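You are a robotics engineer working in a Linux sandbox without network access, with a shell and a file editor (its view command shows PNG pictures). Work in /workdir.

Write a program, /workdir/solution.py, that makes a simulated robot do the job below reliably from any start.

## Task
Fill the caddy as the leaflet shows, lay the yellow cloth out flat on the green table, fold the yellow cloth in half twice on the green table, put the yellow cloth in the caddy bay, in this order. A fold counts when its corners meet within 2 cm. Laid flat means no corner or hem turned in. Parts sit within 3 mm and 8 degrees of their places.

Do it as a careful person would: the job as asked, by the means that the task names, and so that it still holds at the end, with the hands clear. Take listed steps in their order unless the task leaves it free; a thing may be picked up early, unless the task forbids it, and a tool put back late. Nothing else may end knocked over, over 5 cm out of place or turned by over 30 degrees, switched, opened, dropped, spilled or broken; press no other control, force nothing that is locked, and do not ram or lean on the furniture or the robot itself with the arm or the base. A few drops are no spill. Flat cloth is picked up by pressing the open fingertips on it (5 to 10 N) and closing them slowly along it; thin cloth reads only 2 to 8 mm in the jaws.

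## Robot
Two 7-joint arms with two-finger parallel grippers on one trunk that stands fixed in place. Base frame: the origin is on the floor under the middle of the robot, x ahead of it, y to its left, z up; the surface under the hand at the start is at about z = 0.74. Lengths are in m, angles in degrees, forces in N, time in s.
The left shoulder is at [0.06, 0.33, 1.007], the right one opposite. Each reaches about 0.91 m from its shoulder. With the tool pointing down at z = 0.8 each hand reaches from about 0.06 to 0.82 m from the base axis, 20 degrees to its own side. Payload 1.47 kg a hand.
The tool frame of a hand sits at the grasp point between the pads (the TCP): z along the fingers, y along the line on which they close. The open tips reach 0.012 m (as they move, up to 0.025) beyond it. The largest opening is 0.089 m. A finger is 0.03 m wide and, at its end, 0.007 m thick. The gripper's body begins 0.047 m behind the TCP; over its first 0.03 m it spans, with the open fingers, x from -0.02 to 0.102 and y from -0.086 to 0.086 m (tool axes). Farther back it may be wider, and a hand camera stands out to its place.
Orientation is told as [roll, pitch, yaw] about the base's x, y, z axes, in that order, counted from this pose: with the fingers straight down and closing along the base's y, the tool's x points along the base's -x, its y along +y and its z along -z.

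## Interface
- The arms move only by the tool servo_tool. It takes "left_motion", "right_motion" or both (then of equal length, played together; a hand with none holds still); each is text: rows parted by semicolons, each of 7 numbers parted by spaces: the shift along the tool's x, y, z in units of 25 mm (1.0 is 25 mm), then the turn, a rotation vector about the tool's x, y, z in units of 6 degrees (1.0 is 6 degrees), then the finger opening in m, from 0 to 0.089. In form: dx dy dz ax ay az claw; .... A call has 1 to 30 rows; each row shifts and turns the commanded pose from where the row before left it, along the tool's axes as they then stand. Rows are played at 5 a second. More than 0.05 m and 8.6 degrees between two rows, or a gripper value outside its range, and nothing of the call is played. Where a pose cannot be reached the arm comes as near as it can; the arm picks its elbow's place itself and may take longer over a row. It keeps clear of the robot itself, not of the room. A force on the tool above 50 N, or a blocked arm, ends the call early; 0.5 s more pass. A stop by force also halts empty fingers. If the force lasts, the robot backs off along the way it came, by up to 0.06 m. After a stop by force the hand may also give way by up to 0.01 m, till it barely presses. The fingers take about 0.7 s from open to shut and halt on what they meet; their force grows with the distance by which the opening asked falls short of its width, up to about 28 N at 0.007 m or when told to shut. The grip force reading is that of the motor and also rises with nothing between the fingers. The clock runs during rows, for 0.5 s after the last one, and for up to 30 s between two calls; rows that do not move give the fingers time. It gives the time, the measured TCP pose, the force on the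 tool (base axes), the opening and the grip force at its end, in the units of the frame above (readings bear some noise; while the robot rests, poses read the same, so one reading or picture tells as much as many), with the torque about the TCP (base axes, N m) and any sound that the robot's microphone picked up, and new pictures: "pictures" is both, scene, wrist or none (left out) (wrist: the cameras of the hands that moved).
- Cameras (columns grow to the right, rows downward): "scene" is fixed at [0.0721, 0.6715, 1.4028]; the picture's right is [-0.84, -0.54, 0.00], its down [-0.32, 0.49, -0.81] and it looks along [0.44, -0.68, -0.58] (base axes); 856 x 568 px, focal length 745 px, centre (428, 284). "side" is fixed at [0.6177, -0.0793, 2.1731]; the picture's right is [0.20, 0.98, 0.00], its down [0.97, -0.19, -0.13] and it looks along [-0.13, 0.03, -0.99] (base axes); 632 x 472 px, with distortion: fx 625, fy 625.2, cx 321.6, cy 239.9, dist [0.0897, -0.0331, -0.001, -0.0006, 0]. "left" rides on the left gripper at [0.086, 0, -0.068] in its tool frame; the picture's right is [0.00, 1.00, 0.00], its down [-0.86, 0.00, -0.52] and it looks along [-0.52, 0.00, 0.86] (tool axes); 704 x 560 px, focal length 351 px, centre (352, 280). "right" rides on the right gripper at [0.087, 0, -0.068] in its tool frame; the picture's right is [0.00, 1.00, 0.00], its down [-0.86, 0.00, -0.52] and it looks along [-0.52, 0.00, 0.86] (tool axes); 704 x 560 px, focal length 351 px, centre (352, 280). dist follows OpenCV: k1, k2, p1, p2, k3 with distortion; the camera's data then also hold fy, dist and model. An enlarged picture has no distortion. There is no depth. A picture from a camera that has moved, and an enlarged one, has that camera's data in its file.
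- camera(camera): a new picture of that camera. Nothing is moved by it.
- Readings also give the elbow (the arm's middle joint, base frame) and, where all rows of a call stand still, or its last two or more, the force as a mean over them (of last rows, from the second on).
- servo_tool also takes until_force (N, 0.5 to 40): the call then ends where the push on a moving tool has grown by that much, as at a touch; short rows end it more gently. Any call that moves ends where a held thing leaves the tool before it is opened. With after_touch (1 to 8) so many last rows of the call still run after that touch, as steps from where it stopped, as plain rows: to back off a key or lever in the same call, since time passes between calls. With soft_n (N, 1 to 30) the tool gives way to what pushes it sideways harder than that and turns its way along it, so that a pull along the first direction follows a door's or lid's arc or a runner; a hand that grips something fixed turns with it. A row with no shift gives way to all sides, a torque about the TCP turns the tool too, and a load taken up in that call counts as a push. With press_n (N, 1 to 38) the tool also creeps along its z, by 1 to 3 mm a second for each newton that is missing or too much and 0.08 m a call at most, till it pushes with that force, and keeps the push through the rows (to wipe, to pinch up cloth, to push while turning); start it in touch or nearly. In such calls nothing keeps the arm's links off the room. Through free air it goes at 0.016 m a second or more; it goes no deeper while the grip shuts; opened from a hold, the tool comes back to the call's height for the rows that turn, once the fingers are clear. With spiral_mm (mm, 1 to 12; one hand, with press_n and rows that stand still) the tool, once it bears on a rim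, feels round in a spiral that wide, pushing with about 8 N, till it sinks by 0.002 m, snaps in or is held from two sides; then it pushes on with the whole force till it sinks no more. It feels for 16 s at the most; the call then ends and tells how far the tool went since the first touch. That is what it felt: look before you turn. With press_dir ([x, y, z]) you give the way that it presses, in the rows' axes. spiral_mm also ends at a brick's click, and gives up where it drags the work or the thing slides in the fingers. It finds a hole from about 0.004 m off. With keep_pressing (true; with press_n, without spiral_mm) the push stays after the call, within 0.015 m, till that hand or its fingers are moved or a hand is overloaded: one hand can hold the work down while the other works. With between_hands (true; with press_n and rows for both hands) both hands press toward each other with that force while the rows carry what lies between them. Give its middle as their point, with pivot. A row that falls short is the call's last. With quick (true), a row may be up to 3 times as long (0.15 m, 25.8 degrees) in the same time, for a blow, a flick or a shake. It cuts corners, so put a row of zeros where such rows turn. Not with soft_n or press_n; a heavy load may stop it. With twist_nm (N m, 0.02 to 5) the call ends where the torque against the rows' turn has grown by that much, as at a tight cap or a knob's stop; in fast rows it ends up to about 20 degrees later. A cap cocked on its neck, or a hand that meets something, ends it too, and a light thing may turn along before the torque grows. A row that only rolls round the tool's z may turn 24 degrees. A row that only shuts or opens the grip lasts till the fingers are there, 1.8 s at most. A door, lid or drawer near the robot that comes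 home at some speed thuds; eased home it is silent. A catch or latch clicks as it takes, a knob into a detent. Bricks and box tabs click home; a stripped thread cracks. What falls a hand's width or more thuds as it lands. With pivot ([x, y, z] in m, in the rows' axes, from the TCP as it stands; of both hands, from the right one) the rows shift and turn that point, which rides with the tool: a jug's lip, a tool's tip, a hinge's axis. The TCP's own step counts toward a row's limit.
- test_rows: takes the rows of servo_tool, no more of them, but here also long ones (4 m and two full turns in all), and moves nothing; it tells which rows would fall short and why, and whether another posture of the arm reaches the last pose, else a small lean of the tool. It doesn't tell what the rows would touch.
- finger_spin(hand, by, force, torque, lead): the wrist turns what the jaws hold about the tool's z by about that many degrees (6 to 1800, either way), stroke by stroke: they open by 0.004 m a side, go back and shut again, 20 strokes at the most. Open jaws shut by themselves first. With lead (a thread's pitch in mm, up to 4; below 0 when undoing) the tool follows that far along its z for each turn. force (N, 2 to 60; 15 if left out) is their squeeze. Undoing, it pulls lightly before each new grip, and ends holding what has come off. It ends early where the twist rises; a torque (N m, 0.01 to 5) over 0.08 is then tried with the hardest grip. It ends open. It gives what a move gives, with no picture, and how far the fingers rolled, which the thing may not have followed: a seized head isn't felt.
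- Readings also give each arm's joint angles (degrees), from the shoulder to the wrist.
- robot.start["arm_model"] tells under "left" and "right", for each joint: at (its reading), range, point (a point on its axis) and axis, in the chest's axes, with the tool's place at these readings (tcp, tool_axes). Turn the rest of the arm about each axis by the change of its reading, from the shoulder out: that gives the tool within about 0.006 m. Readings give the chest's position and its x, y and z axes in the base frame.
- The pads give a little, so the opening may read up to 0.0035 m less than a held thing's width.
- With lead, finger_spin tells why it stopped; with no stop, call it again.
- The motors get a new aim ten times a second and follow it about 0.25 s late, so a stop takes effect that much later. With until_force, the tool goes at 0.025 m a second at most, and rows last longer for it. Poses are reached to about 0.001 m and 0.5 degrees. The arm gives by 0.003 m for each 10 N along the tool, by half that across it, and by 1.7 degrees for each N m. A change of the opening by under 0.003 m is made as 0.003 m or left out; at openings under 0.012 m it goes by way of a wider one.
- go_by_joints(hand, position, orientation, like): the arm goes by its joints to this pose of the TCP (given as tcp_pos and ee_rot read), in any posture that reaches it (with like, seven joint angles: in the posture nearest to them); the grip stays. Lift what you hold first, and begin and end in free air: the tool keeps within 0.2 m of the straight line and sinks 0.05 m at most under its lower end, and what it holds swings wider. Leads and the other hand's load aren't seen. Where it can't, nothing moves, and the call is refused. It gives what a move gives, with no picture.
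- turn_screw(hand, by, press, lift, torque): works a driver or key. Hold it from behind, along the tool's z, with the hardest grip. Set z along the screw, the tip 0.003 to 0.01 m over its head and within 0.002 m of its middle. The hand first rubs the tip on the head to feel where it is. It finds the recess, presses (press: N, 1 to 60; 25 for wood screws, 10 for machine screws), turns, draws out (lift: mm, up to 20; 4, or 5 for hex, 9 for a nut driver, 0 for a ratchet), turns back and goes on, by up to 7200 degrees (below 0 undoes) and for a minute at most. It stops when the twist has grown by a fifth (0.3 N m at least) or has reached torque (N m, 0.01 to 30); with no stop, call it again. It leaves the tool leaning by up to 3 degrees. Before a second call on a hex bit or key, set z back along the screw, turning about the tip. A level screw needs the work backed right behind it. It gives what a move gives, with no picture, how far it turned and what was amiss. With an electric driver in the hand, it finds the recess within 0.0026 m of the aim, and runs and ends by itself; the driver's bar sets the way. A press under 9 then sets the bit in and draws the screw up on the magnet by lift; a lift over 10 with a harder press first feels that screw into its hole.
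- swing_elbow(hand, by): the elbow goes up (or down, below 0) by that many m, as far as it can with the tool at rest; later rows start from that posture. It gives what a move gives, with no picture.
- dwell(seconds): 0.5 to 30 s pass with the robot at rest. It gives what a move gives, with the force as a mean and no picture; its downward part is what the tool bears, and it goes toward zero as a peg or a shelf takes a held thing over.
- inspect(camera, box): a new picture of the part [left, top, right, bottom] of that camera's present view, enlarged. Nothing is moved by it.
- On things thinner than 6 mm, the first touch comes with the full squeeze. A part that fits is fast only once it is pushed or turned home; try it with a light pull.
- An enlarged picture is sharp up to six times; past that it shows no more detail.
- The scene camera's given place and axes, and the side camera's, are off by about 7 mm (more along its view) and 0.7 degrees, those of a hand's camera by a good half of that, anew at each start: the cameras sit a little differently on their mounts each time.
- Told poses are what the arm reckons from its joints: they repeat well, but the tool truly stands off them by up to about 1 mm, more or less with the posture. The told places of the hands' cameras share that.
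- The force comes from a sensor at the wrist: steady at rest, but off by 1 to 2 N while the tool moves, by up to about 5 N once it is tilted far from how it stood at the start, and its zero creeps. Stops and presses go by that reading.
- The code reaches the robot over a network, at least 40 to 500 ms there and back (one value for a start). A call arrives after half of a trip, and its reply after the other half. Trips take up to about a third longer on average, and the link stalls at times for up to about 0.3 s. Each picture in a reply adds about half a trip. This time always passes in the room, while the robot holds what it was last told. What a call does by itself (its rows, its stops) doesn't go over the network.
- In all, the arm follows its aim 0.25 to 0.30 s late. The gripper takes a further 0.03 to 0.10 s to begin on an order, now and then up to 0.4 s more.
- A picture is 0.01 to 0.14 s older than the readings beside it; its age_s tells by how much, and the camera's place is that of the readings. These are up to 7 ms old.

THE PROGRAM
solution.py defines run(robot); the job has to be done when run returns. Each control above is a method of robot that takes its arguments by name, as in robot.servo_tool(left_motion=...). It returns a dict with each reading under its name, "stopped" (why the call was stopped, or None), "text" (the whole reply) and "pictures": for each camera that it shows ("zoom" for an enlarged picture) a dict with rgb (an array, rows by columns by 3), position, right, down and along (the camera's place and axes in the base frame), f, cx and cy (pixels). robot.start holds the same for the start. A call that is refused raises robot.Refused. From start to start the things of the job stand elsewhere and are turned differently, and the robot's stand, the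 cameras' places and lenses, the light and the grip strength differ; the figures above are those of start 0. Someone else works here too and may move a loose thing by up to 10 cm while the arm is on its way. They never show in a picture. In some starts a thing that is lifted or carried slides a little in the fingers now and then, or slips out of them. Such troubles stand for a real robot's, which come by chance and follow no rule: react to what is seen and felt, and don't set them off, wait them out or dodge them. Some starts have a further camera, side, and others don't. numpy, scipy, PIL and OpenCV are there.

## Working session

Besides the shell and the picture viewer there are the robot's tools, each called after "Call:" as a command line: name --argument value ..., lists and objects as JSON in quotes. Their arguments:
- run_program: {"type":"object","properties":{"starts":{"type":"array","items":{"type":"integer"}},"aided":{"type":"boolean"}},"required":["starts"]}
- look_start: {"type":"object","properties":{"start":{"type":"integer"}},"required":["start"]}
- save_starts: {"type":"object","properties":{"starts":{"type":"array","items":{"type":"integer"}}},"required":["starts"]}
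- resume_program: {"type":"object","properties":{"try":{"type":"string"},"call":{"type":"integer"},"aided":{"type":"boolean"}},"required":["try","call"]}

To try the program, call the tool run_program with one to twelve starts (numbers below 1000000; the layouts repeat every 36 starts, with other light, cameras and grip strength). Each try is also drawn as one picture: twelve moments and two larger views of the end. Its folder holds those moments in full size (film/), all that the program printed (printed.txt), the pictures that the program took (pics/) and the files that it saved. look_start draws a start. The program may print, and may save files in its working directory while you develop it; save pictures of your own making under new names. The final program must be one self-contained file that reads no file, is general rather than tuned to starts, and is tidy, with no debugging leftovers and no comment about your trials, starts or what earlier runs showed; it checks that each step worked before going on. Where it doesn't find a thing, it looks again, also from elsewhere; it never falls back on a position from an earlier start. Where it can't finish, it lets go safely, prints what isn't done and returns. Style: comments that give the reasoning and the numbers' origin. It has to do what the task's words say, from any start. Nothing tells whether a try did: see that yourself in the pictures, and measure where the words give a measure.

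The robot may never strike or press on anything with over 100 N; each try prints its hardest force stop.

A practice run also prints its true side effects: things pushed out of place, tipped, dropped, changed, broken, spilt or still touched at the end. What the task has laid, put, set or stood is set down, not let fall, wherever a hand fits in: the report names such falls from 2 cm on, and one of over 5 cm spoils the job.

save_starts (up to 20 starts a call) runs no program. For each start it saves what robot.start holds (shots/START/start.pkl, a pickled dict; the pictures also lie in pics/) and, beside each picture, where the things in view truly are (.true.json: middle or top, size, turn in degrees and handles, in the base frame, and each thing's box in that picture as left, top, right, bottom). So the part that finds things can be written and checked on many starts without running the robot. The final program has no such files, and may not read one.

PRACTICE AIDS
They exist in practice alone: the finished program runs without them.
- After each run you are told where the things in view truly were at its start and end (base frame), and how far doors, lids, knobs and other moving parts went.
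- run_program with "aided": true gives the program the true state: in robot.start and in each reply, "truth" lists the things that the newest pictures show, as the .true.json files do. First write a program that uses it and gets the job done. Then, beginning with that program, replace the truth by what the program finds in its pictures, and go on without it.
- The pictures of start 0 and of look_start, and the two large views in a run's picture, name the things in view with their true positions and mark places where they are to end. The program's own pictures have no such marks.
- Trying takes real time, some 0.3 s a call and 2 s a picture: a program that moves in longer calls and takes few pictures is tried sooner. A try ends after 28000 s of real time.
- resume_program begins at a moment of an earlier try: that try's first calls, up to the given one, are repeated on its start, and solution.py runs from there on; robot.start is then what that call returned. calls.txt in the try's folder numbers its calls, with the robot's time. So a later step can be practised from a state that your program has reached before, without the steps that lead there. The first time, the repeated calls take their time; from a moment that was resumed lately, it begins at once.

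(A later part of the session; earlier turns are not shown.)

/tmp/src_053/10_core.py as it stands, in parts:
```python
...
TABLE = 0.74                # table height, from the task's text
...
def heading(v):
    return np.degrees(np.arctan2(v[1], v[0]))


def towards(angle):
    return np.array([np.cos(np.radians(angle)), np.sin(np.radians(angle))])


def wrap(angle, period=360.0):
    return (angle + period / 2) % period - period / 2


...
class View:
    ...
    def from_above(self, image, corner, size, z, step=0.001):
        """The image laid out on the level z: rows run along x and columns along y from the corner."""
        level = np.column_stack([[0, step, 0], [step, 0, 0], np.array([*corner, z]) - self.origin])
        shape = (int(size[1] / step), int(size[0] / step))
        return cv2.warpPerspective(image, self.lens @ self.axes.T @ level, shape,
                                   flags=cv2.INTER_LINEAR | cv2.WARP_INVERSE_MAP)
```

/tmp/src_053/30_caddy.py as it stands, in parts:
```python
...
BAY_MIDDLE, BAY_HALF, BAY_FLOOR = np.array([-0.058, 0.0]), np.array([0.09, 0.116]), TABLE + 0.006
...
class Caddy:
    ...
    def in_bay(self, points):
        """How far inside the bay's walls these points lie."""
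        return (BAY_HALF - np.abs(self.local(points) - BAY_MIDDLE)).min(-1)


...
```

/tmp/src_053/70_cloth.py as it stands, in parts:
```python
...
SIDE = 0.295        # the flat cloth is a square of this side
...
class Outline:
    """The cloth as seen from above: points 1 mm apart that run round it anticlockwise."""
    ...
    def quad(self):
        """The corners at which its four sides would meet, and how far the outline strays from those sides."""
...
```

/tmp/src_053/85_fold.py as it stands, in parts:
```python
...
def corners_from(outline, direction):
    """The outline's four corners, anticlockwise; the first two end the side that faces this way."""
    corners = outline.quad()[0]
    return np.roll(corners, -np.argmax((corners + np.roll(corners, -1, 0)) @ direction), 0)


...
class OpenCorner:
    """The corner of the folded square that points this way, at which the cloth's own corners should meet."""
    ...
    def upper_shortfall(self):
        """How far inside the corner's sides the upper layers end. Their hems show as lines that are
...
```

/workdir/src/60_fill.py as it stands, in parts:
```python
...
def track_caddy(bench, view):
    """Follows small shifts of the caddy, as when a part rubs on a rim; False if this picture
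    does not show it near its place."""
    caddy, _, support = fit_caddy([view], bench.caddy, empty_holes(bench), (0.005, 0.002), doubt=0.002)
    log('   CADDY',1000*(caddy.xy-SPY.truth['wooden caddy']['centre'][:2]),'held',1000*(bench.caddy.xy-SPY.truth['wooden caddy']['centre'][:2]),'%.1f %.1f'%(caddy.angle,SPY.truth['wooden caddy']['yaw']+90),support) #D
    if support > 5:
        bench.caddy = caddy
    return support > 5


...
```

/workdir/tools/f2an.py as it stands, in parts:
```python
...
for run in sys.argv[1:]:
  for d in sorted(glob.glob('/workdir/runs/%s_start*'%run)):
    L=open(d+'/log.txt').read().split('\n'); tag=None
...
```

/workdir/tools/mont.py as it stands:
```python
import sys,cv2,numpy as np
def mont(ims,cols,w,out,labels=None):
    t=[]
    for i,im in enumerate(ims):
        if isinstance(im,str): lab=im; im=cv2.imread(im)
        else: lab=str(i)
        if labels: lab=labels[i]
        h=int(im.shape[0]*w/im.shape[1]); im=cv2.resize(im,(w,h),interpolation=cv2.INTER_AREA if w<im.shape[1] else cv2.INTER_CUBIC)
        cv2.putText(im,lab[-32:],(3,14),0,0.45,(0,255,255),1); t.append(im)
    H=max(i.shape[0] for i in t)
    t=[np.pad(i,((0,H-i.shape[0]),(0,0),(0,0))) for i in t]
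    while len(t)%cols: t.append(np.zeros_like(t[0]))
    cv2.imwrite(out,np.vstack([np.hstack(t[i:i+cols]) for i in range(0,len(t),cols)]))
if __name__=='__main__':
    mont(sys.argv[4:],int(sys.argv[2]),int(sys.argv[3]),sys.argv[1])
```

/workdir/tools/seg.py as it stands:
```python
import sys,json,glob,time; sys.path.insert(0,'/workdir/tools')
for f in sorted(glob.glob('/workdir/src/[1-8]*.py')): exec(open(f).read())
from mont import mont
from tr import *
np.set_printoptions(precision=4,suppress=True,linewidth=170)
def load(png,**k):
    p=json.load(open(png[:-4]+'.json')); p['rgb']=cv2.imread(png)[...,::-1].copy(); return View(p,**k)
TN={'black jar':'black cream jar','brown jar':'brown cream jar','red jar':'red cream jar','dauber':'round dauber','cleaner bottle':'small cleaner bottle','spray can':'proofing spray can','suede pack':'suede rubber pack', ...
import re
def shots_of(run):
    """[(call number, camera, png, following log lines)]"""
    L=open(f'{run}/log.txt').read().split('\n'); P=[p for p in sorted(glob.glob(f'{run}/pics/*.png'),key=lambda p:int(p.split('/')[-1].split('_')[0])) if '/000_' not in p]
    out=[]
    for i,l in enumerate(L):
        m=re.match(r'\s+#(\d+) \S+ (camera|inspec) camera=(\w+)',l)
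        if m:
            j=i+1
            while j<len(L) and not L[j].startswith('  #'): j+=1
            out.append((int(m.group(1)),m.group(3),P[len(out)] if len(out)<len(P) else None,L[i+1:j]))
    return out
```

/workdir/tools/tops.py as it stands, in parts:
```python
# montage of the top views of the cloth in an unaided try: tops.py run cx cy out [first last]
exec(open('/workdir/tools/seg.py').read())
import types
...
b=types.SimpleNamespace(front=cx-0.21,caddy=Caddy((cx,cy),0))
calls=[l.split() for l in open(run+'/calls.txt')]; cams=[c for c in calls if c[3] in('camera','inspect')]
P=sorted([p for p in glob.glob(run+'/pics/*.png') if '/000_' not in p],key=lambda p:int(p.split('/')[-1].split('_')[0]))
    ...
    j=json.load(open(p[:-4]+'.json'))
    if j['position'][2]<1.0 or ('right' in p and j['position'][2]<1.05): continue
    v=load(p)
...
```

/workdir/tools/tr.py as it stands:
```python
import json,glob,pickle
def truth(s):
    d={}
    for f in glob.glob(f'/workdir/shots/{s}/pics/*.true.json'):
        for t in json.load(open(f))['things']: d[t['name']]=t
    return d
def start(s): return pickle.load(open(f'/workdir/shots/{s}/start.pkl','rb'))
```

View /workdir/v/t94.png

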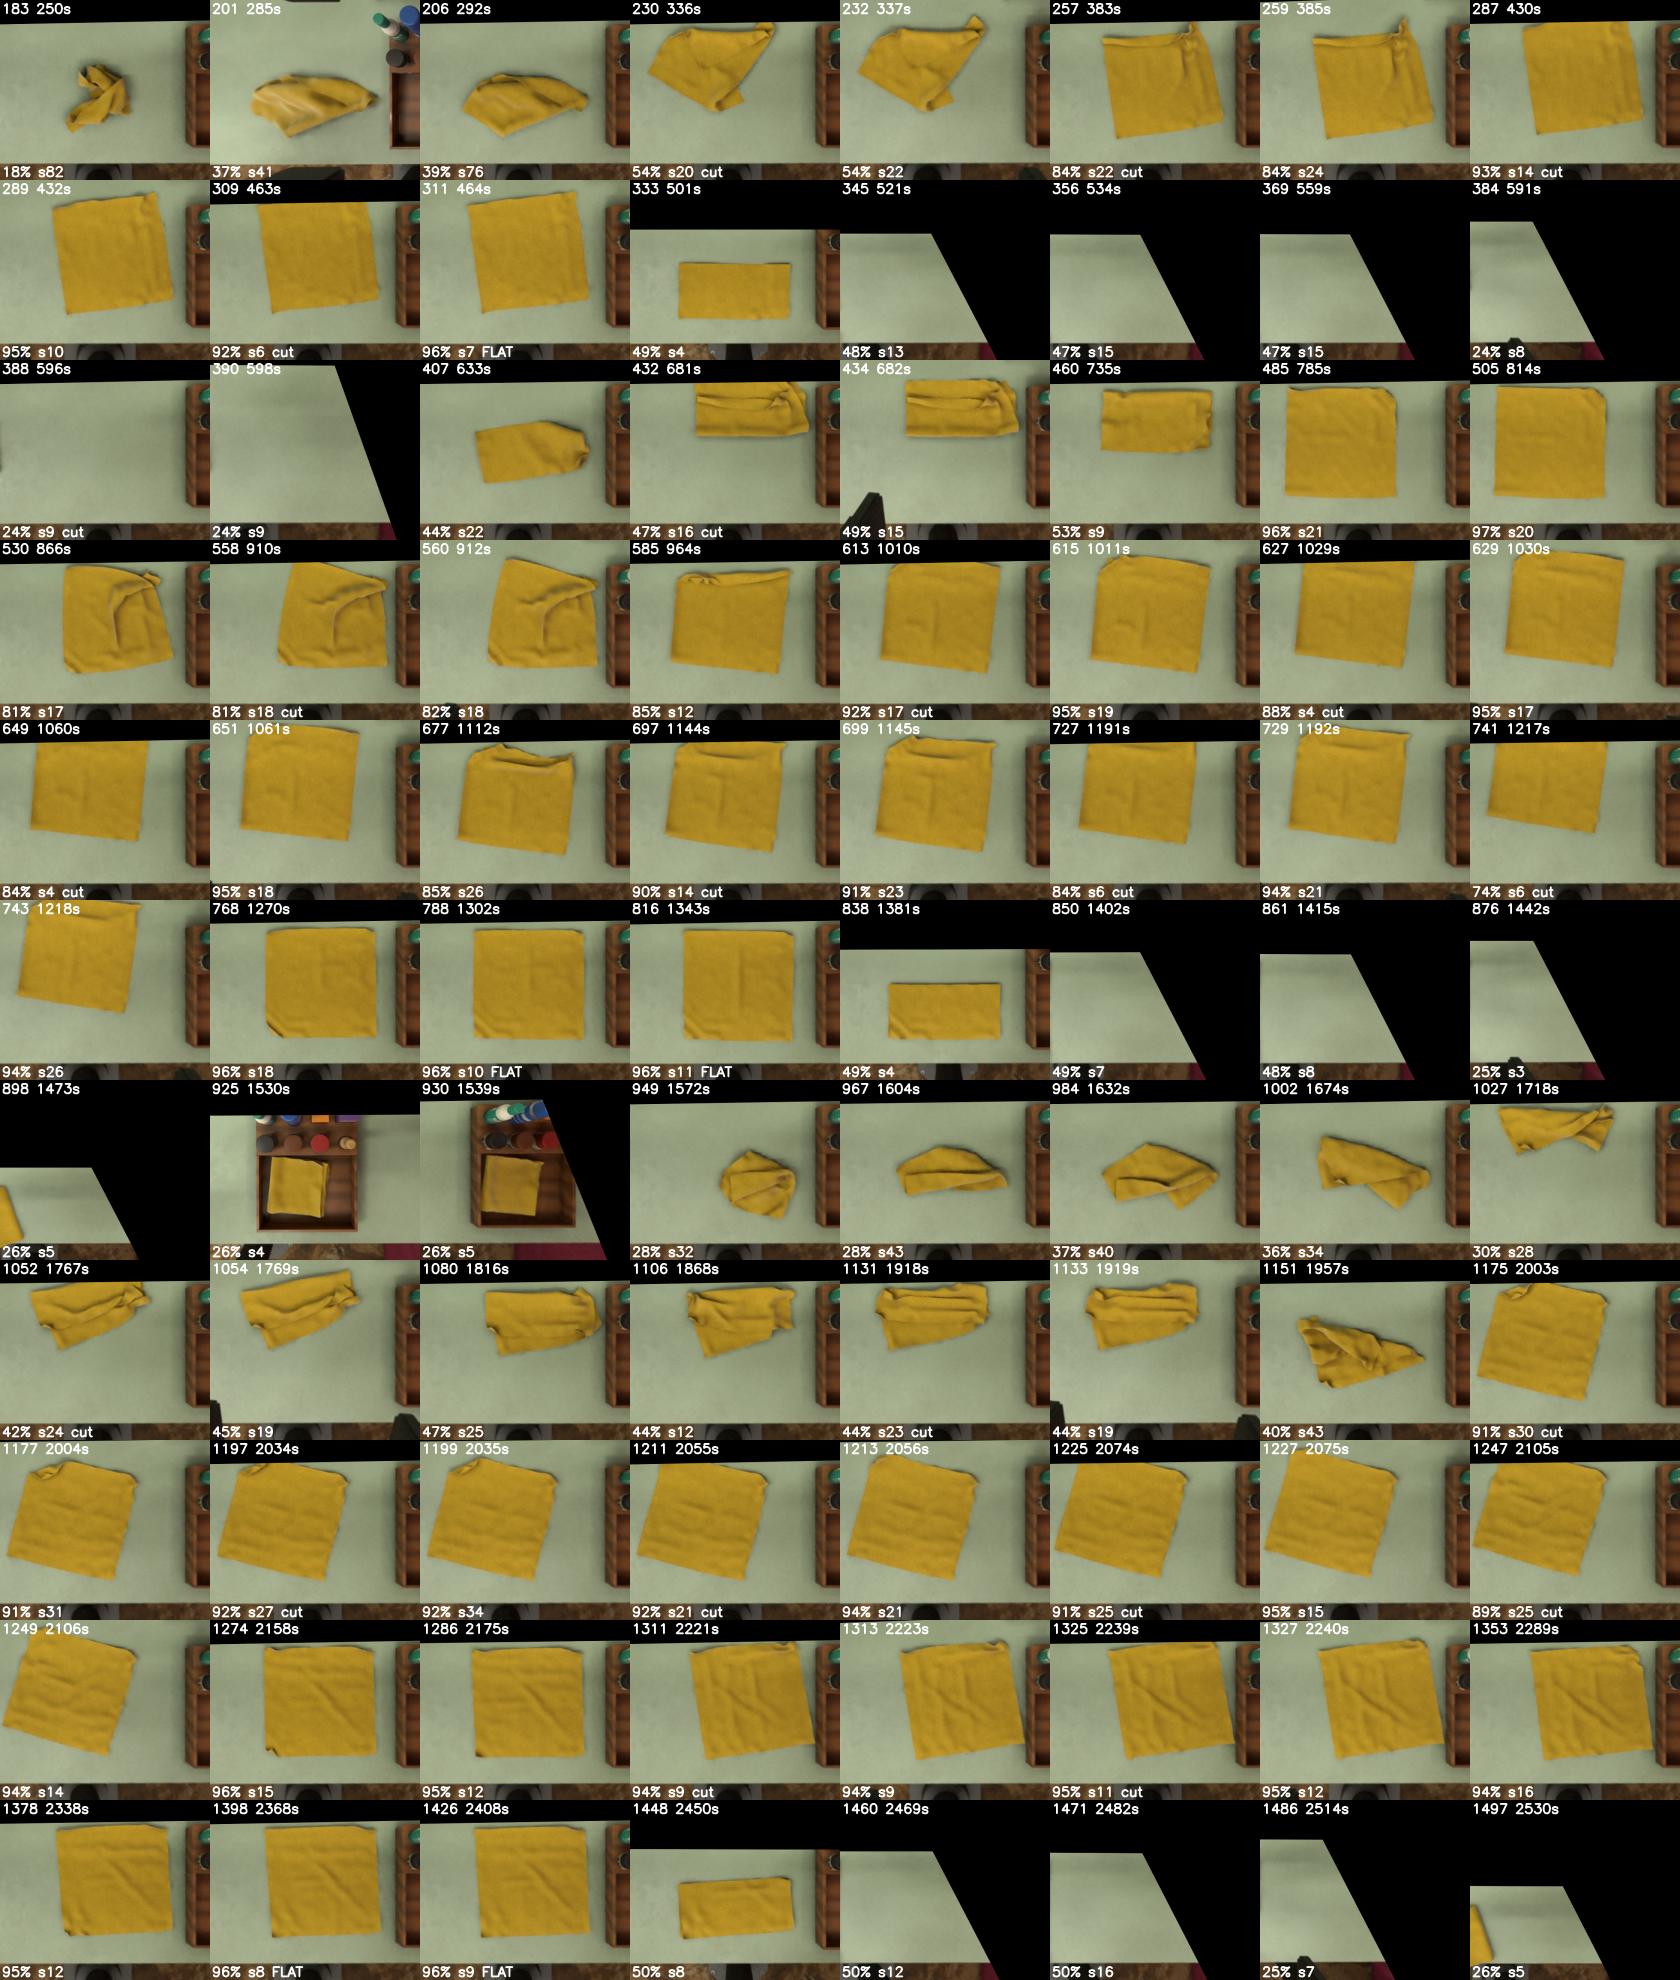

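```bash
cd /workdir && cat > tools/sq.py <<'E'
# folded squares of unaided tries: sq.py runprefix out
exec(open('/workdir/tools/seg.py').read())
import types
pre,out=sys.argv[1:3]; only=sys.argv[3:]
rows=[]
for run in sorted(glob.glob('runs/%s_start*'%pre),key=lambda r:int(r.split('start')[1])):
    s=int(run.split('start')[1])
    if only and str(s) not in only: continue
    C=np.array(truth(s%36)['wooden caddy']['centre'][:2]); b=types.SimpleNamespace(front=C[0]-0.21,caddy=Caddy(C,0))
    calls=[l.split() for l in open(run+'/calls.txt')]; cams=[c for c in calls if c[3] in('camera','inspect')]
    P=sorted([p for p in glob.glob(run+'/pics/*.png') if '/000_' not in p],key=lambda p:int(p.split('/')[-1].split('_')[0]))
    for k,(p,c) in enumerate(zip(P,cams)):
        if float(c[1])<400 or 'scene' in p: continue
        j=json.load(open(p[:-4]+'.json'))
        if not 1.0<j['position'][2]<1.1: continue
        v=load(p)
        try: o=Outline(v,b,TABLE+0.005)
        except Exception: continue
        if not(0.019<o.area<0.025 and o.whole and o.quad()[1]<0.02): continue
        bay=b.caddy.in_bay(o.middle)>0
        if bay: o=Outline(v,b,BAY_FLOOR+0.005)
        q=corners_from(o,towards(0)); ang=heading(q[1]-q[0])
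        if abs(wrap(ang,90))>20 and not bay: continue
        if not bay and o.points[:,0].min()<b.front+0.0 and abs(wrap(ang,90))>12: continue
        oc=OpenCorner(b,o,(1,-1) if bay else (1,1)); ex=np.linalg.norm(q-np.roll(q,-1,0),axis=1)-SIDE/2
        im=v.from_above(v.rgb,o.middle-0.095,(0.19,0.19),o.z,0.00075)[::-1,::-1].astype(np.float32)
        im=np.clip((im-im[100:150,100:150].mean((0,1)))*2.2+(170,140,60),0,255).astype(np.uint8).copy()
        cv2.putText(im,'%d %s %ss'%(s,'BAY' if bay else 'F2',c[1].split('.')[0]),(3,16),0,0.55,(255,255,255),2)
        cv2.putText(im,'M%.0f s%.0f '%(1000*oc.upper_shortfall(),1000*o.quad()[1])+','.join('%.0f'%(1000*e) for e in ex),(3,245),0,0.55,(255,255,255),2)
        rows.append(im); print(s,c[0],c[1],p.split('/')[-1],file=sys.stderr)
n=7; rows+=[rows[0]*0]*(-len(rows)%n)
cv2.imwrite(out,np.vstack([np.hstack(rows[i:i+n]) for i in range(0,len(rows),n)])[...,::-1])
E
python3 tools/sq.py 053 v/sq53.png 2>/tmp/sq53.txt; cat /tmp/sq53.txt | tr '\n' ';'
```

```text
72 368 619.9 414_left.png;72 507 879.8 560_left.png;72 549 960.4 604_left.png;74 353 597.7 400_left.png;74 602 1040.1 659_left.png;74 644 1124.7 703_left.png;75 614 1216.8 672_left.png;75 656 1309.0 715_left.png;77 415 690.3 465_left.png;77 669 1154.0 729_left.png;77 711 1237.1 772_left.png;80 368 602.0 415_left.png;80 421 700.3 471_left.png;86 323 562.1 369_left.png;86 365 649.3 414_left.png;88 346 601.8 392_left.png;88 388 687.8 437_left.png;92 398 682.9 446_left.png;92 440 767.1 490_left.png;94 384 591.3 431_left.png;94 876 1442.9 940_left.png;94 919 1524.8 984_right.png;94 1486 2514.8 1560_left.png;94 1518 2582.6 1593_right.png;101 366 604.4 415_left.png;101 408 685.8 459_left.png;103 472 766.2 523_left.png;103 514 846.1 567_left.png;
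```

View /workdir/v/sq53.png

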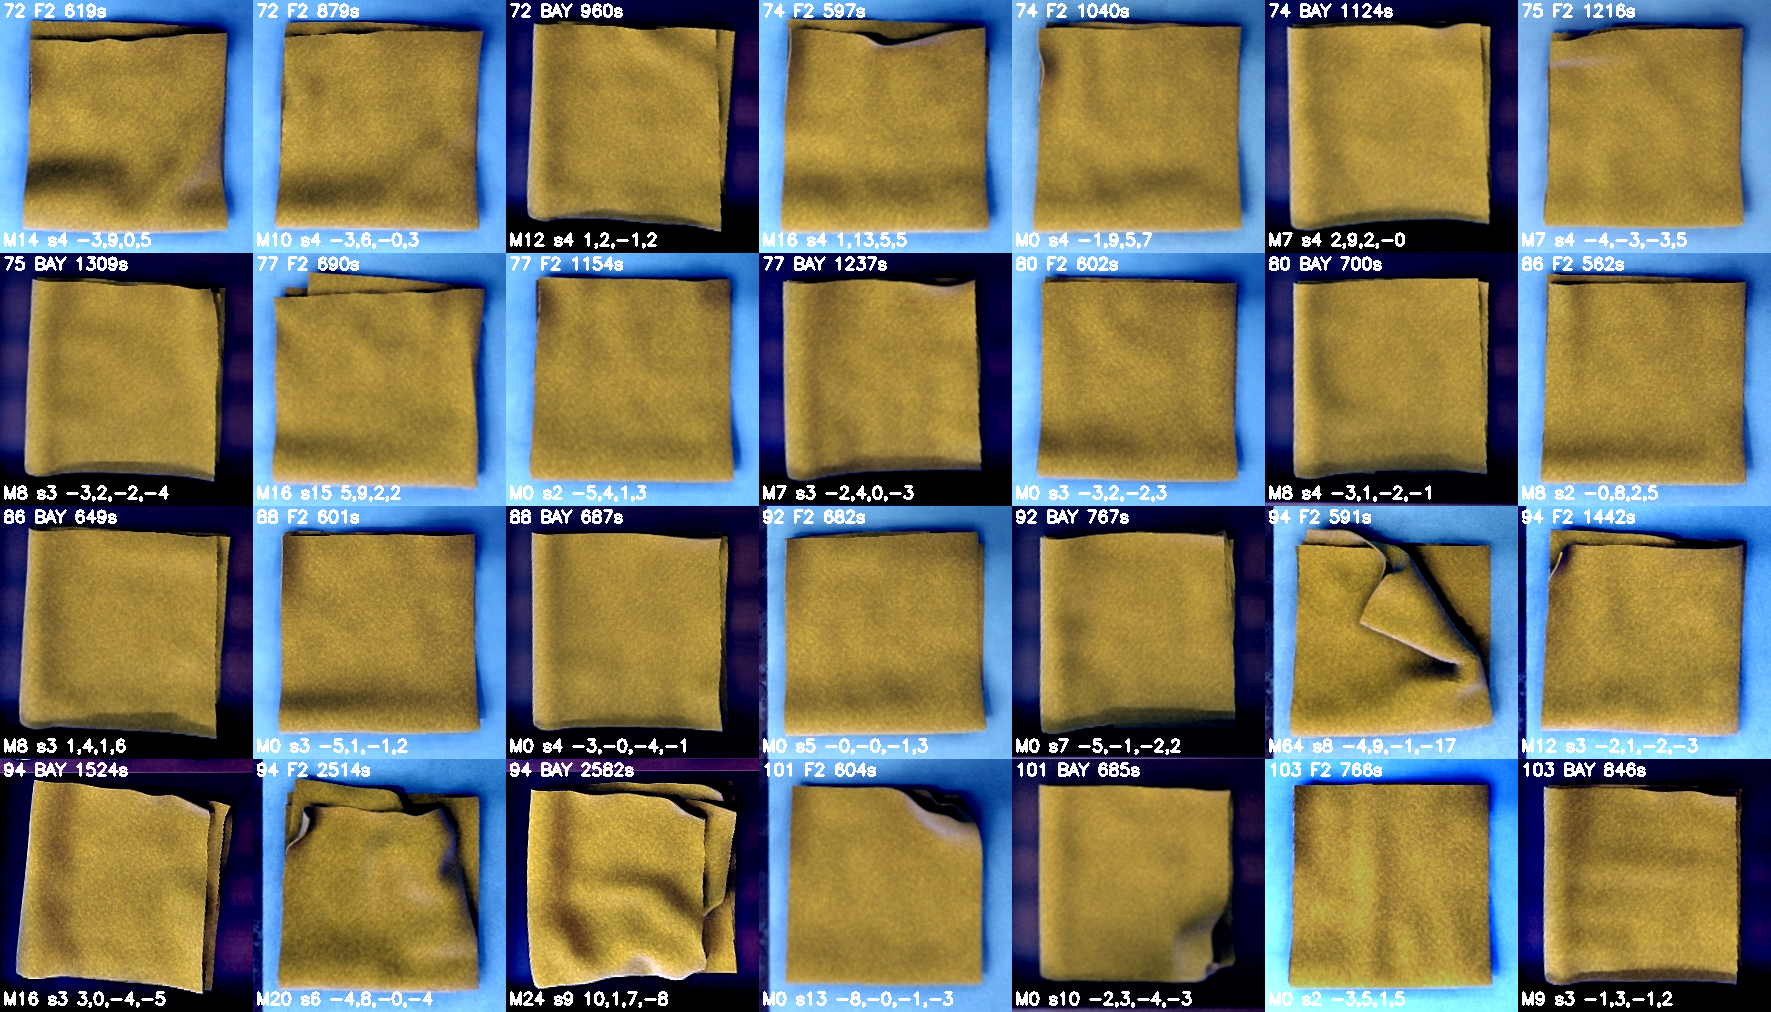

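```bash
cd /workdir && cat > /tmp/stage.py <<'E'
import glob,re,numpy as np
for lg in sorted(glob.glob('runs/049*/log.txt')+glob.glob('runs/05[012]*/log.txt')):
    row=''
    for l in open(lg):
        if '[[' not in l or not(l.startswith('STATE') or l.startswith('  C ')): continue
        c=np.array(eval(l[l.index('[['):l.index(']]')+2])); w=l.split()
        if ' i [[' in l:
            m=c.mean(0); ix={n:int(np.argmax((c-m)[:,:2]@d)) for n,d in dict(A=(-1,-1),B=(1,-1),C=(-1,1),D=(1,1)).items()}
            if 'F2' in row: print(row)
            row=lg[5:-8].replace('_start','/').ljust(7)+' curlB%2.0f D%2.0f'%tuple(1000*(c[ix[n],2]-.741) for n in 'BD'); seen=set()
        elif row and w[1] in('F1','F2','BAY','before','shut','laid'):
            d=lambda a,b:1000*(c[ix[a]]-c[ix[b]])
            if w[1]=='F1': row+=' F1 D-C %+.0f,%+.0f B-A %+.0f,%+.0f'%(-d('D','C')[0],d('D','C')[1],-d('B','A')[0],-d('B','A')[1])
            elif w[1] in('F2','BAY'):
                if w[1] in seen: continue
                seen.add(w[1]); f=(lambda v:'%+.0f,%+.0f'%(v[1],v[0])) if w[1]=='F2' else (lambda v:'%+.0f,%+.0f'%(v[0],-v[1]))
                row+=' |%s D %s A %s B %s|'%(w[1],f(d('D','C')),f(d('A','C')),f(d('B','C')))
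            else: row+=' %s%.0f'%(w[1][0],np.linalg.norm(d('D','C')))
    if 'F2' in row: print(row)
E
python3 /tmp/stage.py
```

```text
049/1   curlB 0 D 0 F1 D-C -0,+6 B-A +7,-3 F1 D-C +1,+7 B-A +6,-2 s7 l5 |F2 D +0,+6 A -8,+9 B -3,-1| s5
049/14  curlB 6 D10 F1 D-C +1,-2 B-A -0,+3 F1 D-C -0,-1 B-A -0,+3 s10 l5 |F2 D -1,-2 A -5,+18 B -1,+10| s8 l6 |BAY D -1,+8 A -6,+17 B -2,+1|
049/16  curlB 1 D12 F1 D-C +1,+2 B-A +5,+2 F1 D-C +1,+4 B-A +4,-0 s7 l8 |F2 D +0,+3 A -4,+5 B +15,-85|
049/18  curlB 8 D 4 F1 D-C -2,+4 B-A -1,-3 F1 D-C -2,+5 B-A -0,-3 s6 l5 |F2 D -1,+4 A +3,+9 B +0,-4| s4 l3 |BAY D +0,+4 A +2,+2 B +2,-13|
049/2   curlB 0 D10 F1 D-C -0,+8 B-A +1,-2 F1 D-C -0,+8 B-A -1,-4 s11 l12 |F2 D -1,+6 A +0,+12 B +0,-3| s5 l7 |BAY D -3,+8 A +1,+5 B +0,-9|
049/21  curlB 0 D 0 F1 D-C +3,+2 B-A -1,+1 F1 D-C +3,+2 B-A -2,+1 s5 l5 |F2 D +2,+2 A -3,+7 B +32,-209|
049/22  curlB15 D 0 F1 D-C -1,+0 B-A -1,+2 F1 D-C -1,+2 B-A -1,+2 s3 l3 |F2 D +0,+2 A -1,+24 B -3,+20|
049/28  curlB 0 D11 F1 D-C +1,+3 B-A -1,-1 F1 D-C +2,+3 B-A -0,-0 s7 l6 |F2 D +1,+2 A +1,+9 B +2,-5| s2 l1 |BAY D +0,-1 A -1,+5 B +3,-17|
049/29  curlB11 D 5 F1 D-C -1,+6 B-A -0,-3 F1 D-C -1,+6 B-A -0,-4 s5 l5 |F2 D -1,+5 A -3,+11 B -4,-5| s3 l5 |BAY D -2,+9 A -2,+6 B -5,-15|
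049/6   curlB 7 D11 F1 D-C -0,-2 B-A -2,+4 F1 D-C -0,-2 B-A -1,+4 s3 l3 |F2 D +0,-2 A -1,+12 B -4,+6| s6 l5 |BAY D -1,-3 A -1,+4 B -1,-6|
050/14  curlB 0 D 3 F1 D-C -1,+4 B-A -1,-2 b6 s6 l4 |F2 D +0,+2 A -1,+18 B -3,+10| b5 s2 |BAY D -4,+8 A -2,+14 B -1,+2|
050/16  curlB 4 D 0 F1 D-C +1,-4 B-A +1,+6 b4 s4 l5 |F2 D +1,-4 A +1,+14 B +1,+13|
050/20  curlB 7 D 4 F1 D-C -1,-2 B-A -0,+5 b2 s2 l2 |F2 D +0,-1 A -3,+12 B -2,+10| b2 s5 |BAY D +0,+1 A -2,+4 B -1,-0|
050/21  curlB 1 D 1 F1 D-C -2,+3 B-A -1,-4 b4 s4 l4 |F2 D -1,+3 A +1,+16 B -1,+10| b4 s2 |BAY D -2,+16 A -1,+12 B -2,+4|
050/22  curlB13 D 3 F1 D-C -2,+1 B-A -3,-0 b3 s3 l2 |F2 D -1,+1 A -2,+20 B -7,+14| b4 s4 |BAY D -3,+3 A -6,+14 B -9,+3|
050/25  curlB 0 D 2 F1 D-C -3,+10 B-A -2,-4 b12 s12 l11 |F2 D -3,+6 A +1,+18 B +0,+8| b8 s5 |BAY D -5,+9 A -2,+14 B +0,-2|
050/29  curlB12 D24 F1 D-C -0,-2 B-A +1,+6 b3 s3 l3 |F2 D +0,-2 A -2,+10 B -7,+10| b13 s20 |BAY D -7,-9 A -4,-1 B -11,-4|
050/31  curlB 1 D 0 F1 D-C -1,+0 B-A -4,-0 b2 s2 l2 |F2 D -1,+1 A +3,+19 B -1,+9|
050/32  curlB 0 D16 F1 D-C +13,-7 B-A -3,+9 b16 s16 l17 |F2 D +14,-9 A +12,+6 B +8,+7| b22 s25 |BAY D -2,-8 A +6,-7 B +4,-6|
050/5   curlB 0 D10 F1 D-C -1,+1 B-A +1,-0 b3 s3 l3 |F2 D +1,+1 A -3,+24 B +0,+18|
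051/37  curlB14 D 4 F1 D-C -1,-2 B-A -0,+6 b5 s5 l4 |F2 D +0,-2 A -2,+3 B -1,+4| b12 s19 |BAY D +0,-1 A +4,-6 B +4,-9|
051/39  curlB 5 D 8 F1 D-C -0,+5 B-A -1,-3 b7 s7 l6 |F2 D +0,+4 A +1,+13 B -2,+1| b12 s2 |BAY D -2,+6 A +0,+4 B -1,-9|
051/43  curlB 9 D 1 F1 D-C -1,+0 B-A -1,+4 b2 s2 l2 |F2 D -1,+0 A -3,+9 B -7,+7| b2 s4 |BAY D +2,-1 A -2,+2 B -4,-6|
051/46  curlB 0 D 8 F1 D-C -2,-1 B-A -1,+8 b7 s7 l8 |F2 D -1,-1 A +0,+0 B -2,+4| b14 s20 |BAY D -8,-3 A +0,-3 B +2,-4|
051/48  curlB 7 D19 F1 D-C +1,+2 B-A +2,+5 b9 s9 l8 |F2 D +0,+1 A -2,+4 B -1,+1| b24 s22 |BAY D -10,-3 A +2,-3 B +1,-8|
051/58  curlB15 D 2 F1 D-C -1,+0 B-A -2,+2 b2 s2 l2 |F2 D +0,+0 A -1,+13 B -7,+8| b4 s5 |BAY D +1,+1 A -5,+2 B -11,-11|
051/60  curlB10 D 8 F1 D-C -0,+4 B-A +1,-0 b5 s4 b4 s5 l4 |F2 D -1,+3 A -6,+21 B -11,+13|
051/65  curlB 1 D10 F1 D-C -1,+6 B-A +5,-7 b6 s6 l5 |F2 D -2,+5 A -3,+6 B +0,-8| b7 s6 |BAY D -2,+5 A -4,-5 B +3,-18|
051/69  curlB10 D 0 F1 D-C -2,+0 B-A -0,+1 b2 s2 l3 |F2 D -1,+0 A -1,+10 B -4,+5| b2 s5 |BAY D -2,+3 A +3,+1 B +1,-3|
051/71  curlB 0 D10 F1 D-C -0,-3 B-A +2,+7 b4 s4 l3 |F2 D +0,-2 A -5,+0 B -1,+1| b9 s20 |BAY D -11,-11 A -2,-4 B +3,-7|
052/48  curlB 0 D 9 F1 D-C -1,+5 B-A -2,+1 b15 s15 l13 |F2 D -2,+1 A +0,+8 B -2,+5| b7 s6 |BAY D -2,+1 A +3,-2 B +2,-9|
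```

```bash
cd /workdir && awk '$2>150 && $2<180 || $2>315 && $2<362' runs/053_start73/calls.txt | tr '\n' ';' | cut -c1-2500; echo; python3 - <<'E'
import glob,json,numpy as np
run='runs/053_start73'
calls=[l.split() for l in open(run+'/calls.txt')]; cams=[c for c in calls if c[3] in('camera','inspect')]
P=sorted([p for p in glob.glob(run+'/pics/*.png') if '/000_' not in p],key=lambda p:int(p.split('/')[-1].split('_')[0]))
for p,c in zip(P,cams):
    if 150<float(c[1])<185 or 315<float(c[1])<365:
        j=json.load(open(p[:-4]+'.json')); print(c[0],c[1],p.split('/')[-1],np.round(j['position'],3),np.round(j['along'],2))
E
ls runs/053_start73/film; grep -h LACK runs/051_start{46,48,71,37,69,43}/log.txt
```

```text
80 151.7 s servo_tool;81 153.3 s servo_tool;82 154.9 s servo_tool;83 155.4 s camera;84 158.8 s go_by_joints;85 159.3 s camera;86 161.1 s go_by_joints;87 161.5 s camera;88 165.0 s servo_tool;89 166.4 s servo_tool;90 168.2 s servo_tool;91 170.2 s servo_tool;92 171.6 s servo_tool;93 174.4 s go_by_joints;94 176.2 s servo_tool;95 177.8 s servo_tool;173 315.3 s camera;174 317.2 s servo_tool;175 320.3 s go_by_joints;176 321.7 s servo_tool;177 322.1 s camera;178 324.2 s go_by_joints;179 325.6 s servo_tool;180 326.1 s camera;181 329.2 s servo_tool;182 331.2 s servo_tool;183 333.0 s servo_tool;184 335.1 s servo_tool;185 336.7 s servo_tool;186 338.0 s go_by_joints;187 339.6 s servo_tool;188 342.6 s servo_tool;189 344.2 s servo_tool;190 345.8 s servo_tool;191 347.4 s servo_tool;192 349.4 s go_by_joints;193 350.7 s servo_tool;194 351.2 s camera;195 353.6 s go_by_joints;196 355.0 s servo_tool;197 355.6 s camera;198 358.7 s servo_tool;199 360.1 s servo_tool;200 361.9 s servo_tool;

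83 155.4 104_right.png [ 0.554 -0.028  0.932] [ 0.    0.52 -0.86]
85 159.3 107_right.png [ 0.346 -0.14   0.982] [-0.34  0.39 -0.86]
87 161.5 109_right.png [ 0.392 -0.194  0.924] [-0.34  0.39 -0.85]
173 315.3 207_right.png [0.426 0.238 0.927] [ 0.4  -0.33 -0.86]
177 322.1 212_right.png [ 0.247 -0.169  0.959] [ 0.48 -0.18 -0.86]
180 326.1 215_right.png [ 0.195 -0.15   0.918] [ 0.34 -0.12 -0.93]
194 351.2 230_right.png [ 0.252 -0.161  0.959] [ 0.33 -0.4  -0.86]
197 355.6 233_right.png [ 0.228 -0.131  0.93 ] [ 0.12 -0.15 -0.98]
00_0s.png
01_76s.png
02_130s.png
03_260s.png
04_495s.png
05_771s.png
06_951s.png
07_1301s.png
08_1777s.png
09_2304s.png
10_2555s.png
11_2980s.png
   LACK -1.1000 0.0000
   LACK -0.7000 0.0065
   LACK -0.6000 0.0000
   LACK -1.5000 0.0075
   LACK -0.9000 0.0000
   LACK -1.1000 0.0060
   LACK -0.6000 0.0000
   LACK -0.9000 0.0070
   LACK -0.4000 0.0000
   LACK -0.8000 0.0000
   LACK -0.6000 0.0000
   LACK -0.3000 0.0070
```

```bash
cd /workdir; ls; ls src tools; wc -l src/*.py
```

```text
exp1.py
exp2.py
exp3.py
exp4.py
exp5.py
exp6.py
exp7.py
lib0.py
log.txt
pics
runs
shots
solution.py
src
start0
tools
v
src:
10_core.py
20_see.py
30_caddy.py
40_parts.py
50_bench.py
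60_fill.py
70_cloth.py
80_handle.py
85_fold.py
88_job.py
dbg.py
layouts.py

tools:
build.sh
cl.py
endgap.py
f2an.py
fake.py
final.sh
flaws.py
gapan.py
gather.py
grid.py
kview.py
last.sh
mont.py
names.py
resume.py
rows.py
see.sh
seg.py
sq.py
tab.py
tops.py
tr.py
tview.py
   336 src/10_core.py
    50 src/20_see.py
   160 src/30_caddy.py
   204 src/40_parts.py
   148 src/50_bench.py
   352 src/60_fill.py
   124 src/70_cloth.py
   531 src/80_handle.py
   336 src/85_fold.py
    73 src/88_job.py
    93 src/dbg.py
     4 src/layouts.py
  2411 total
```

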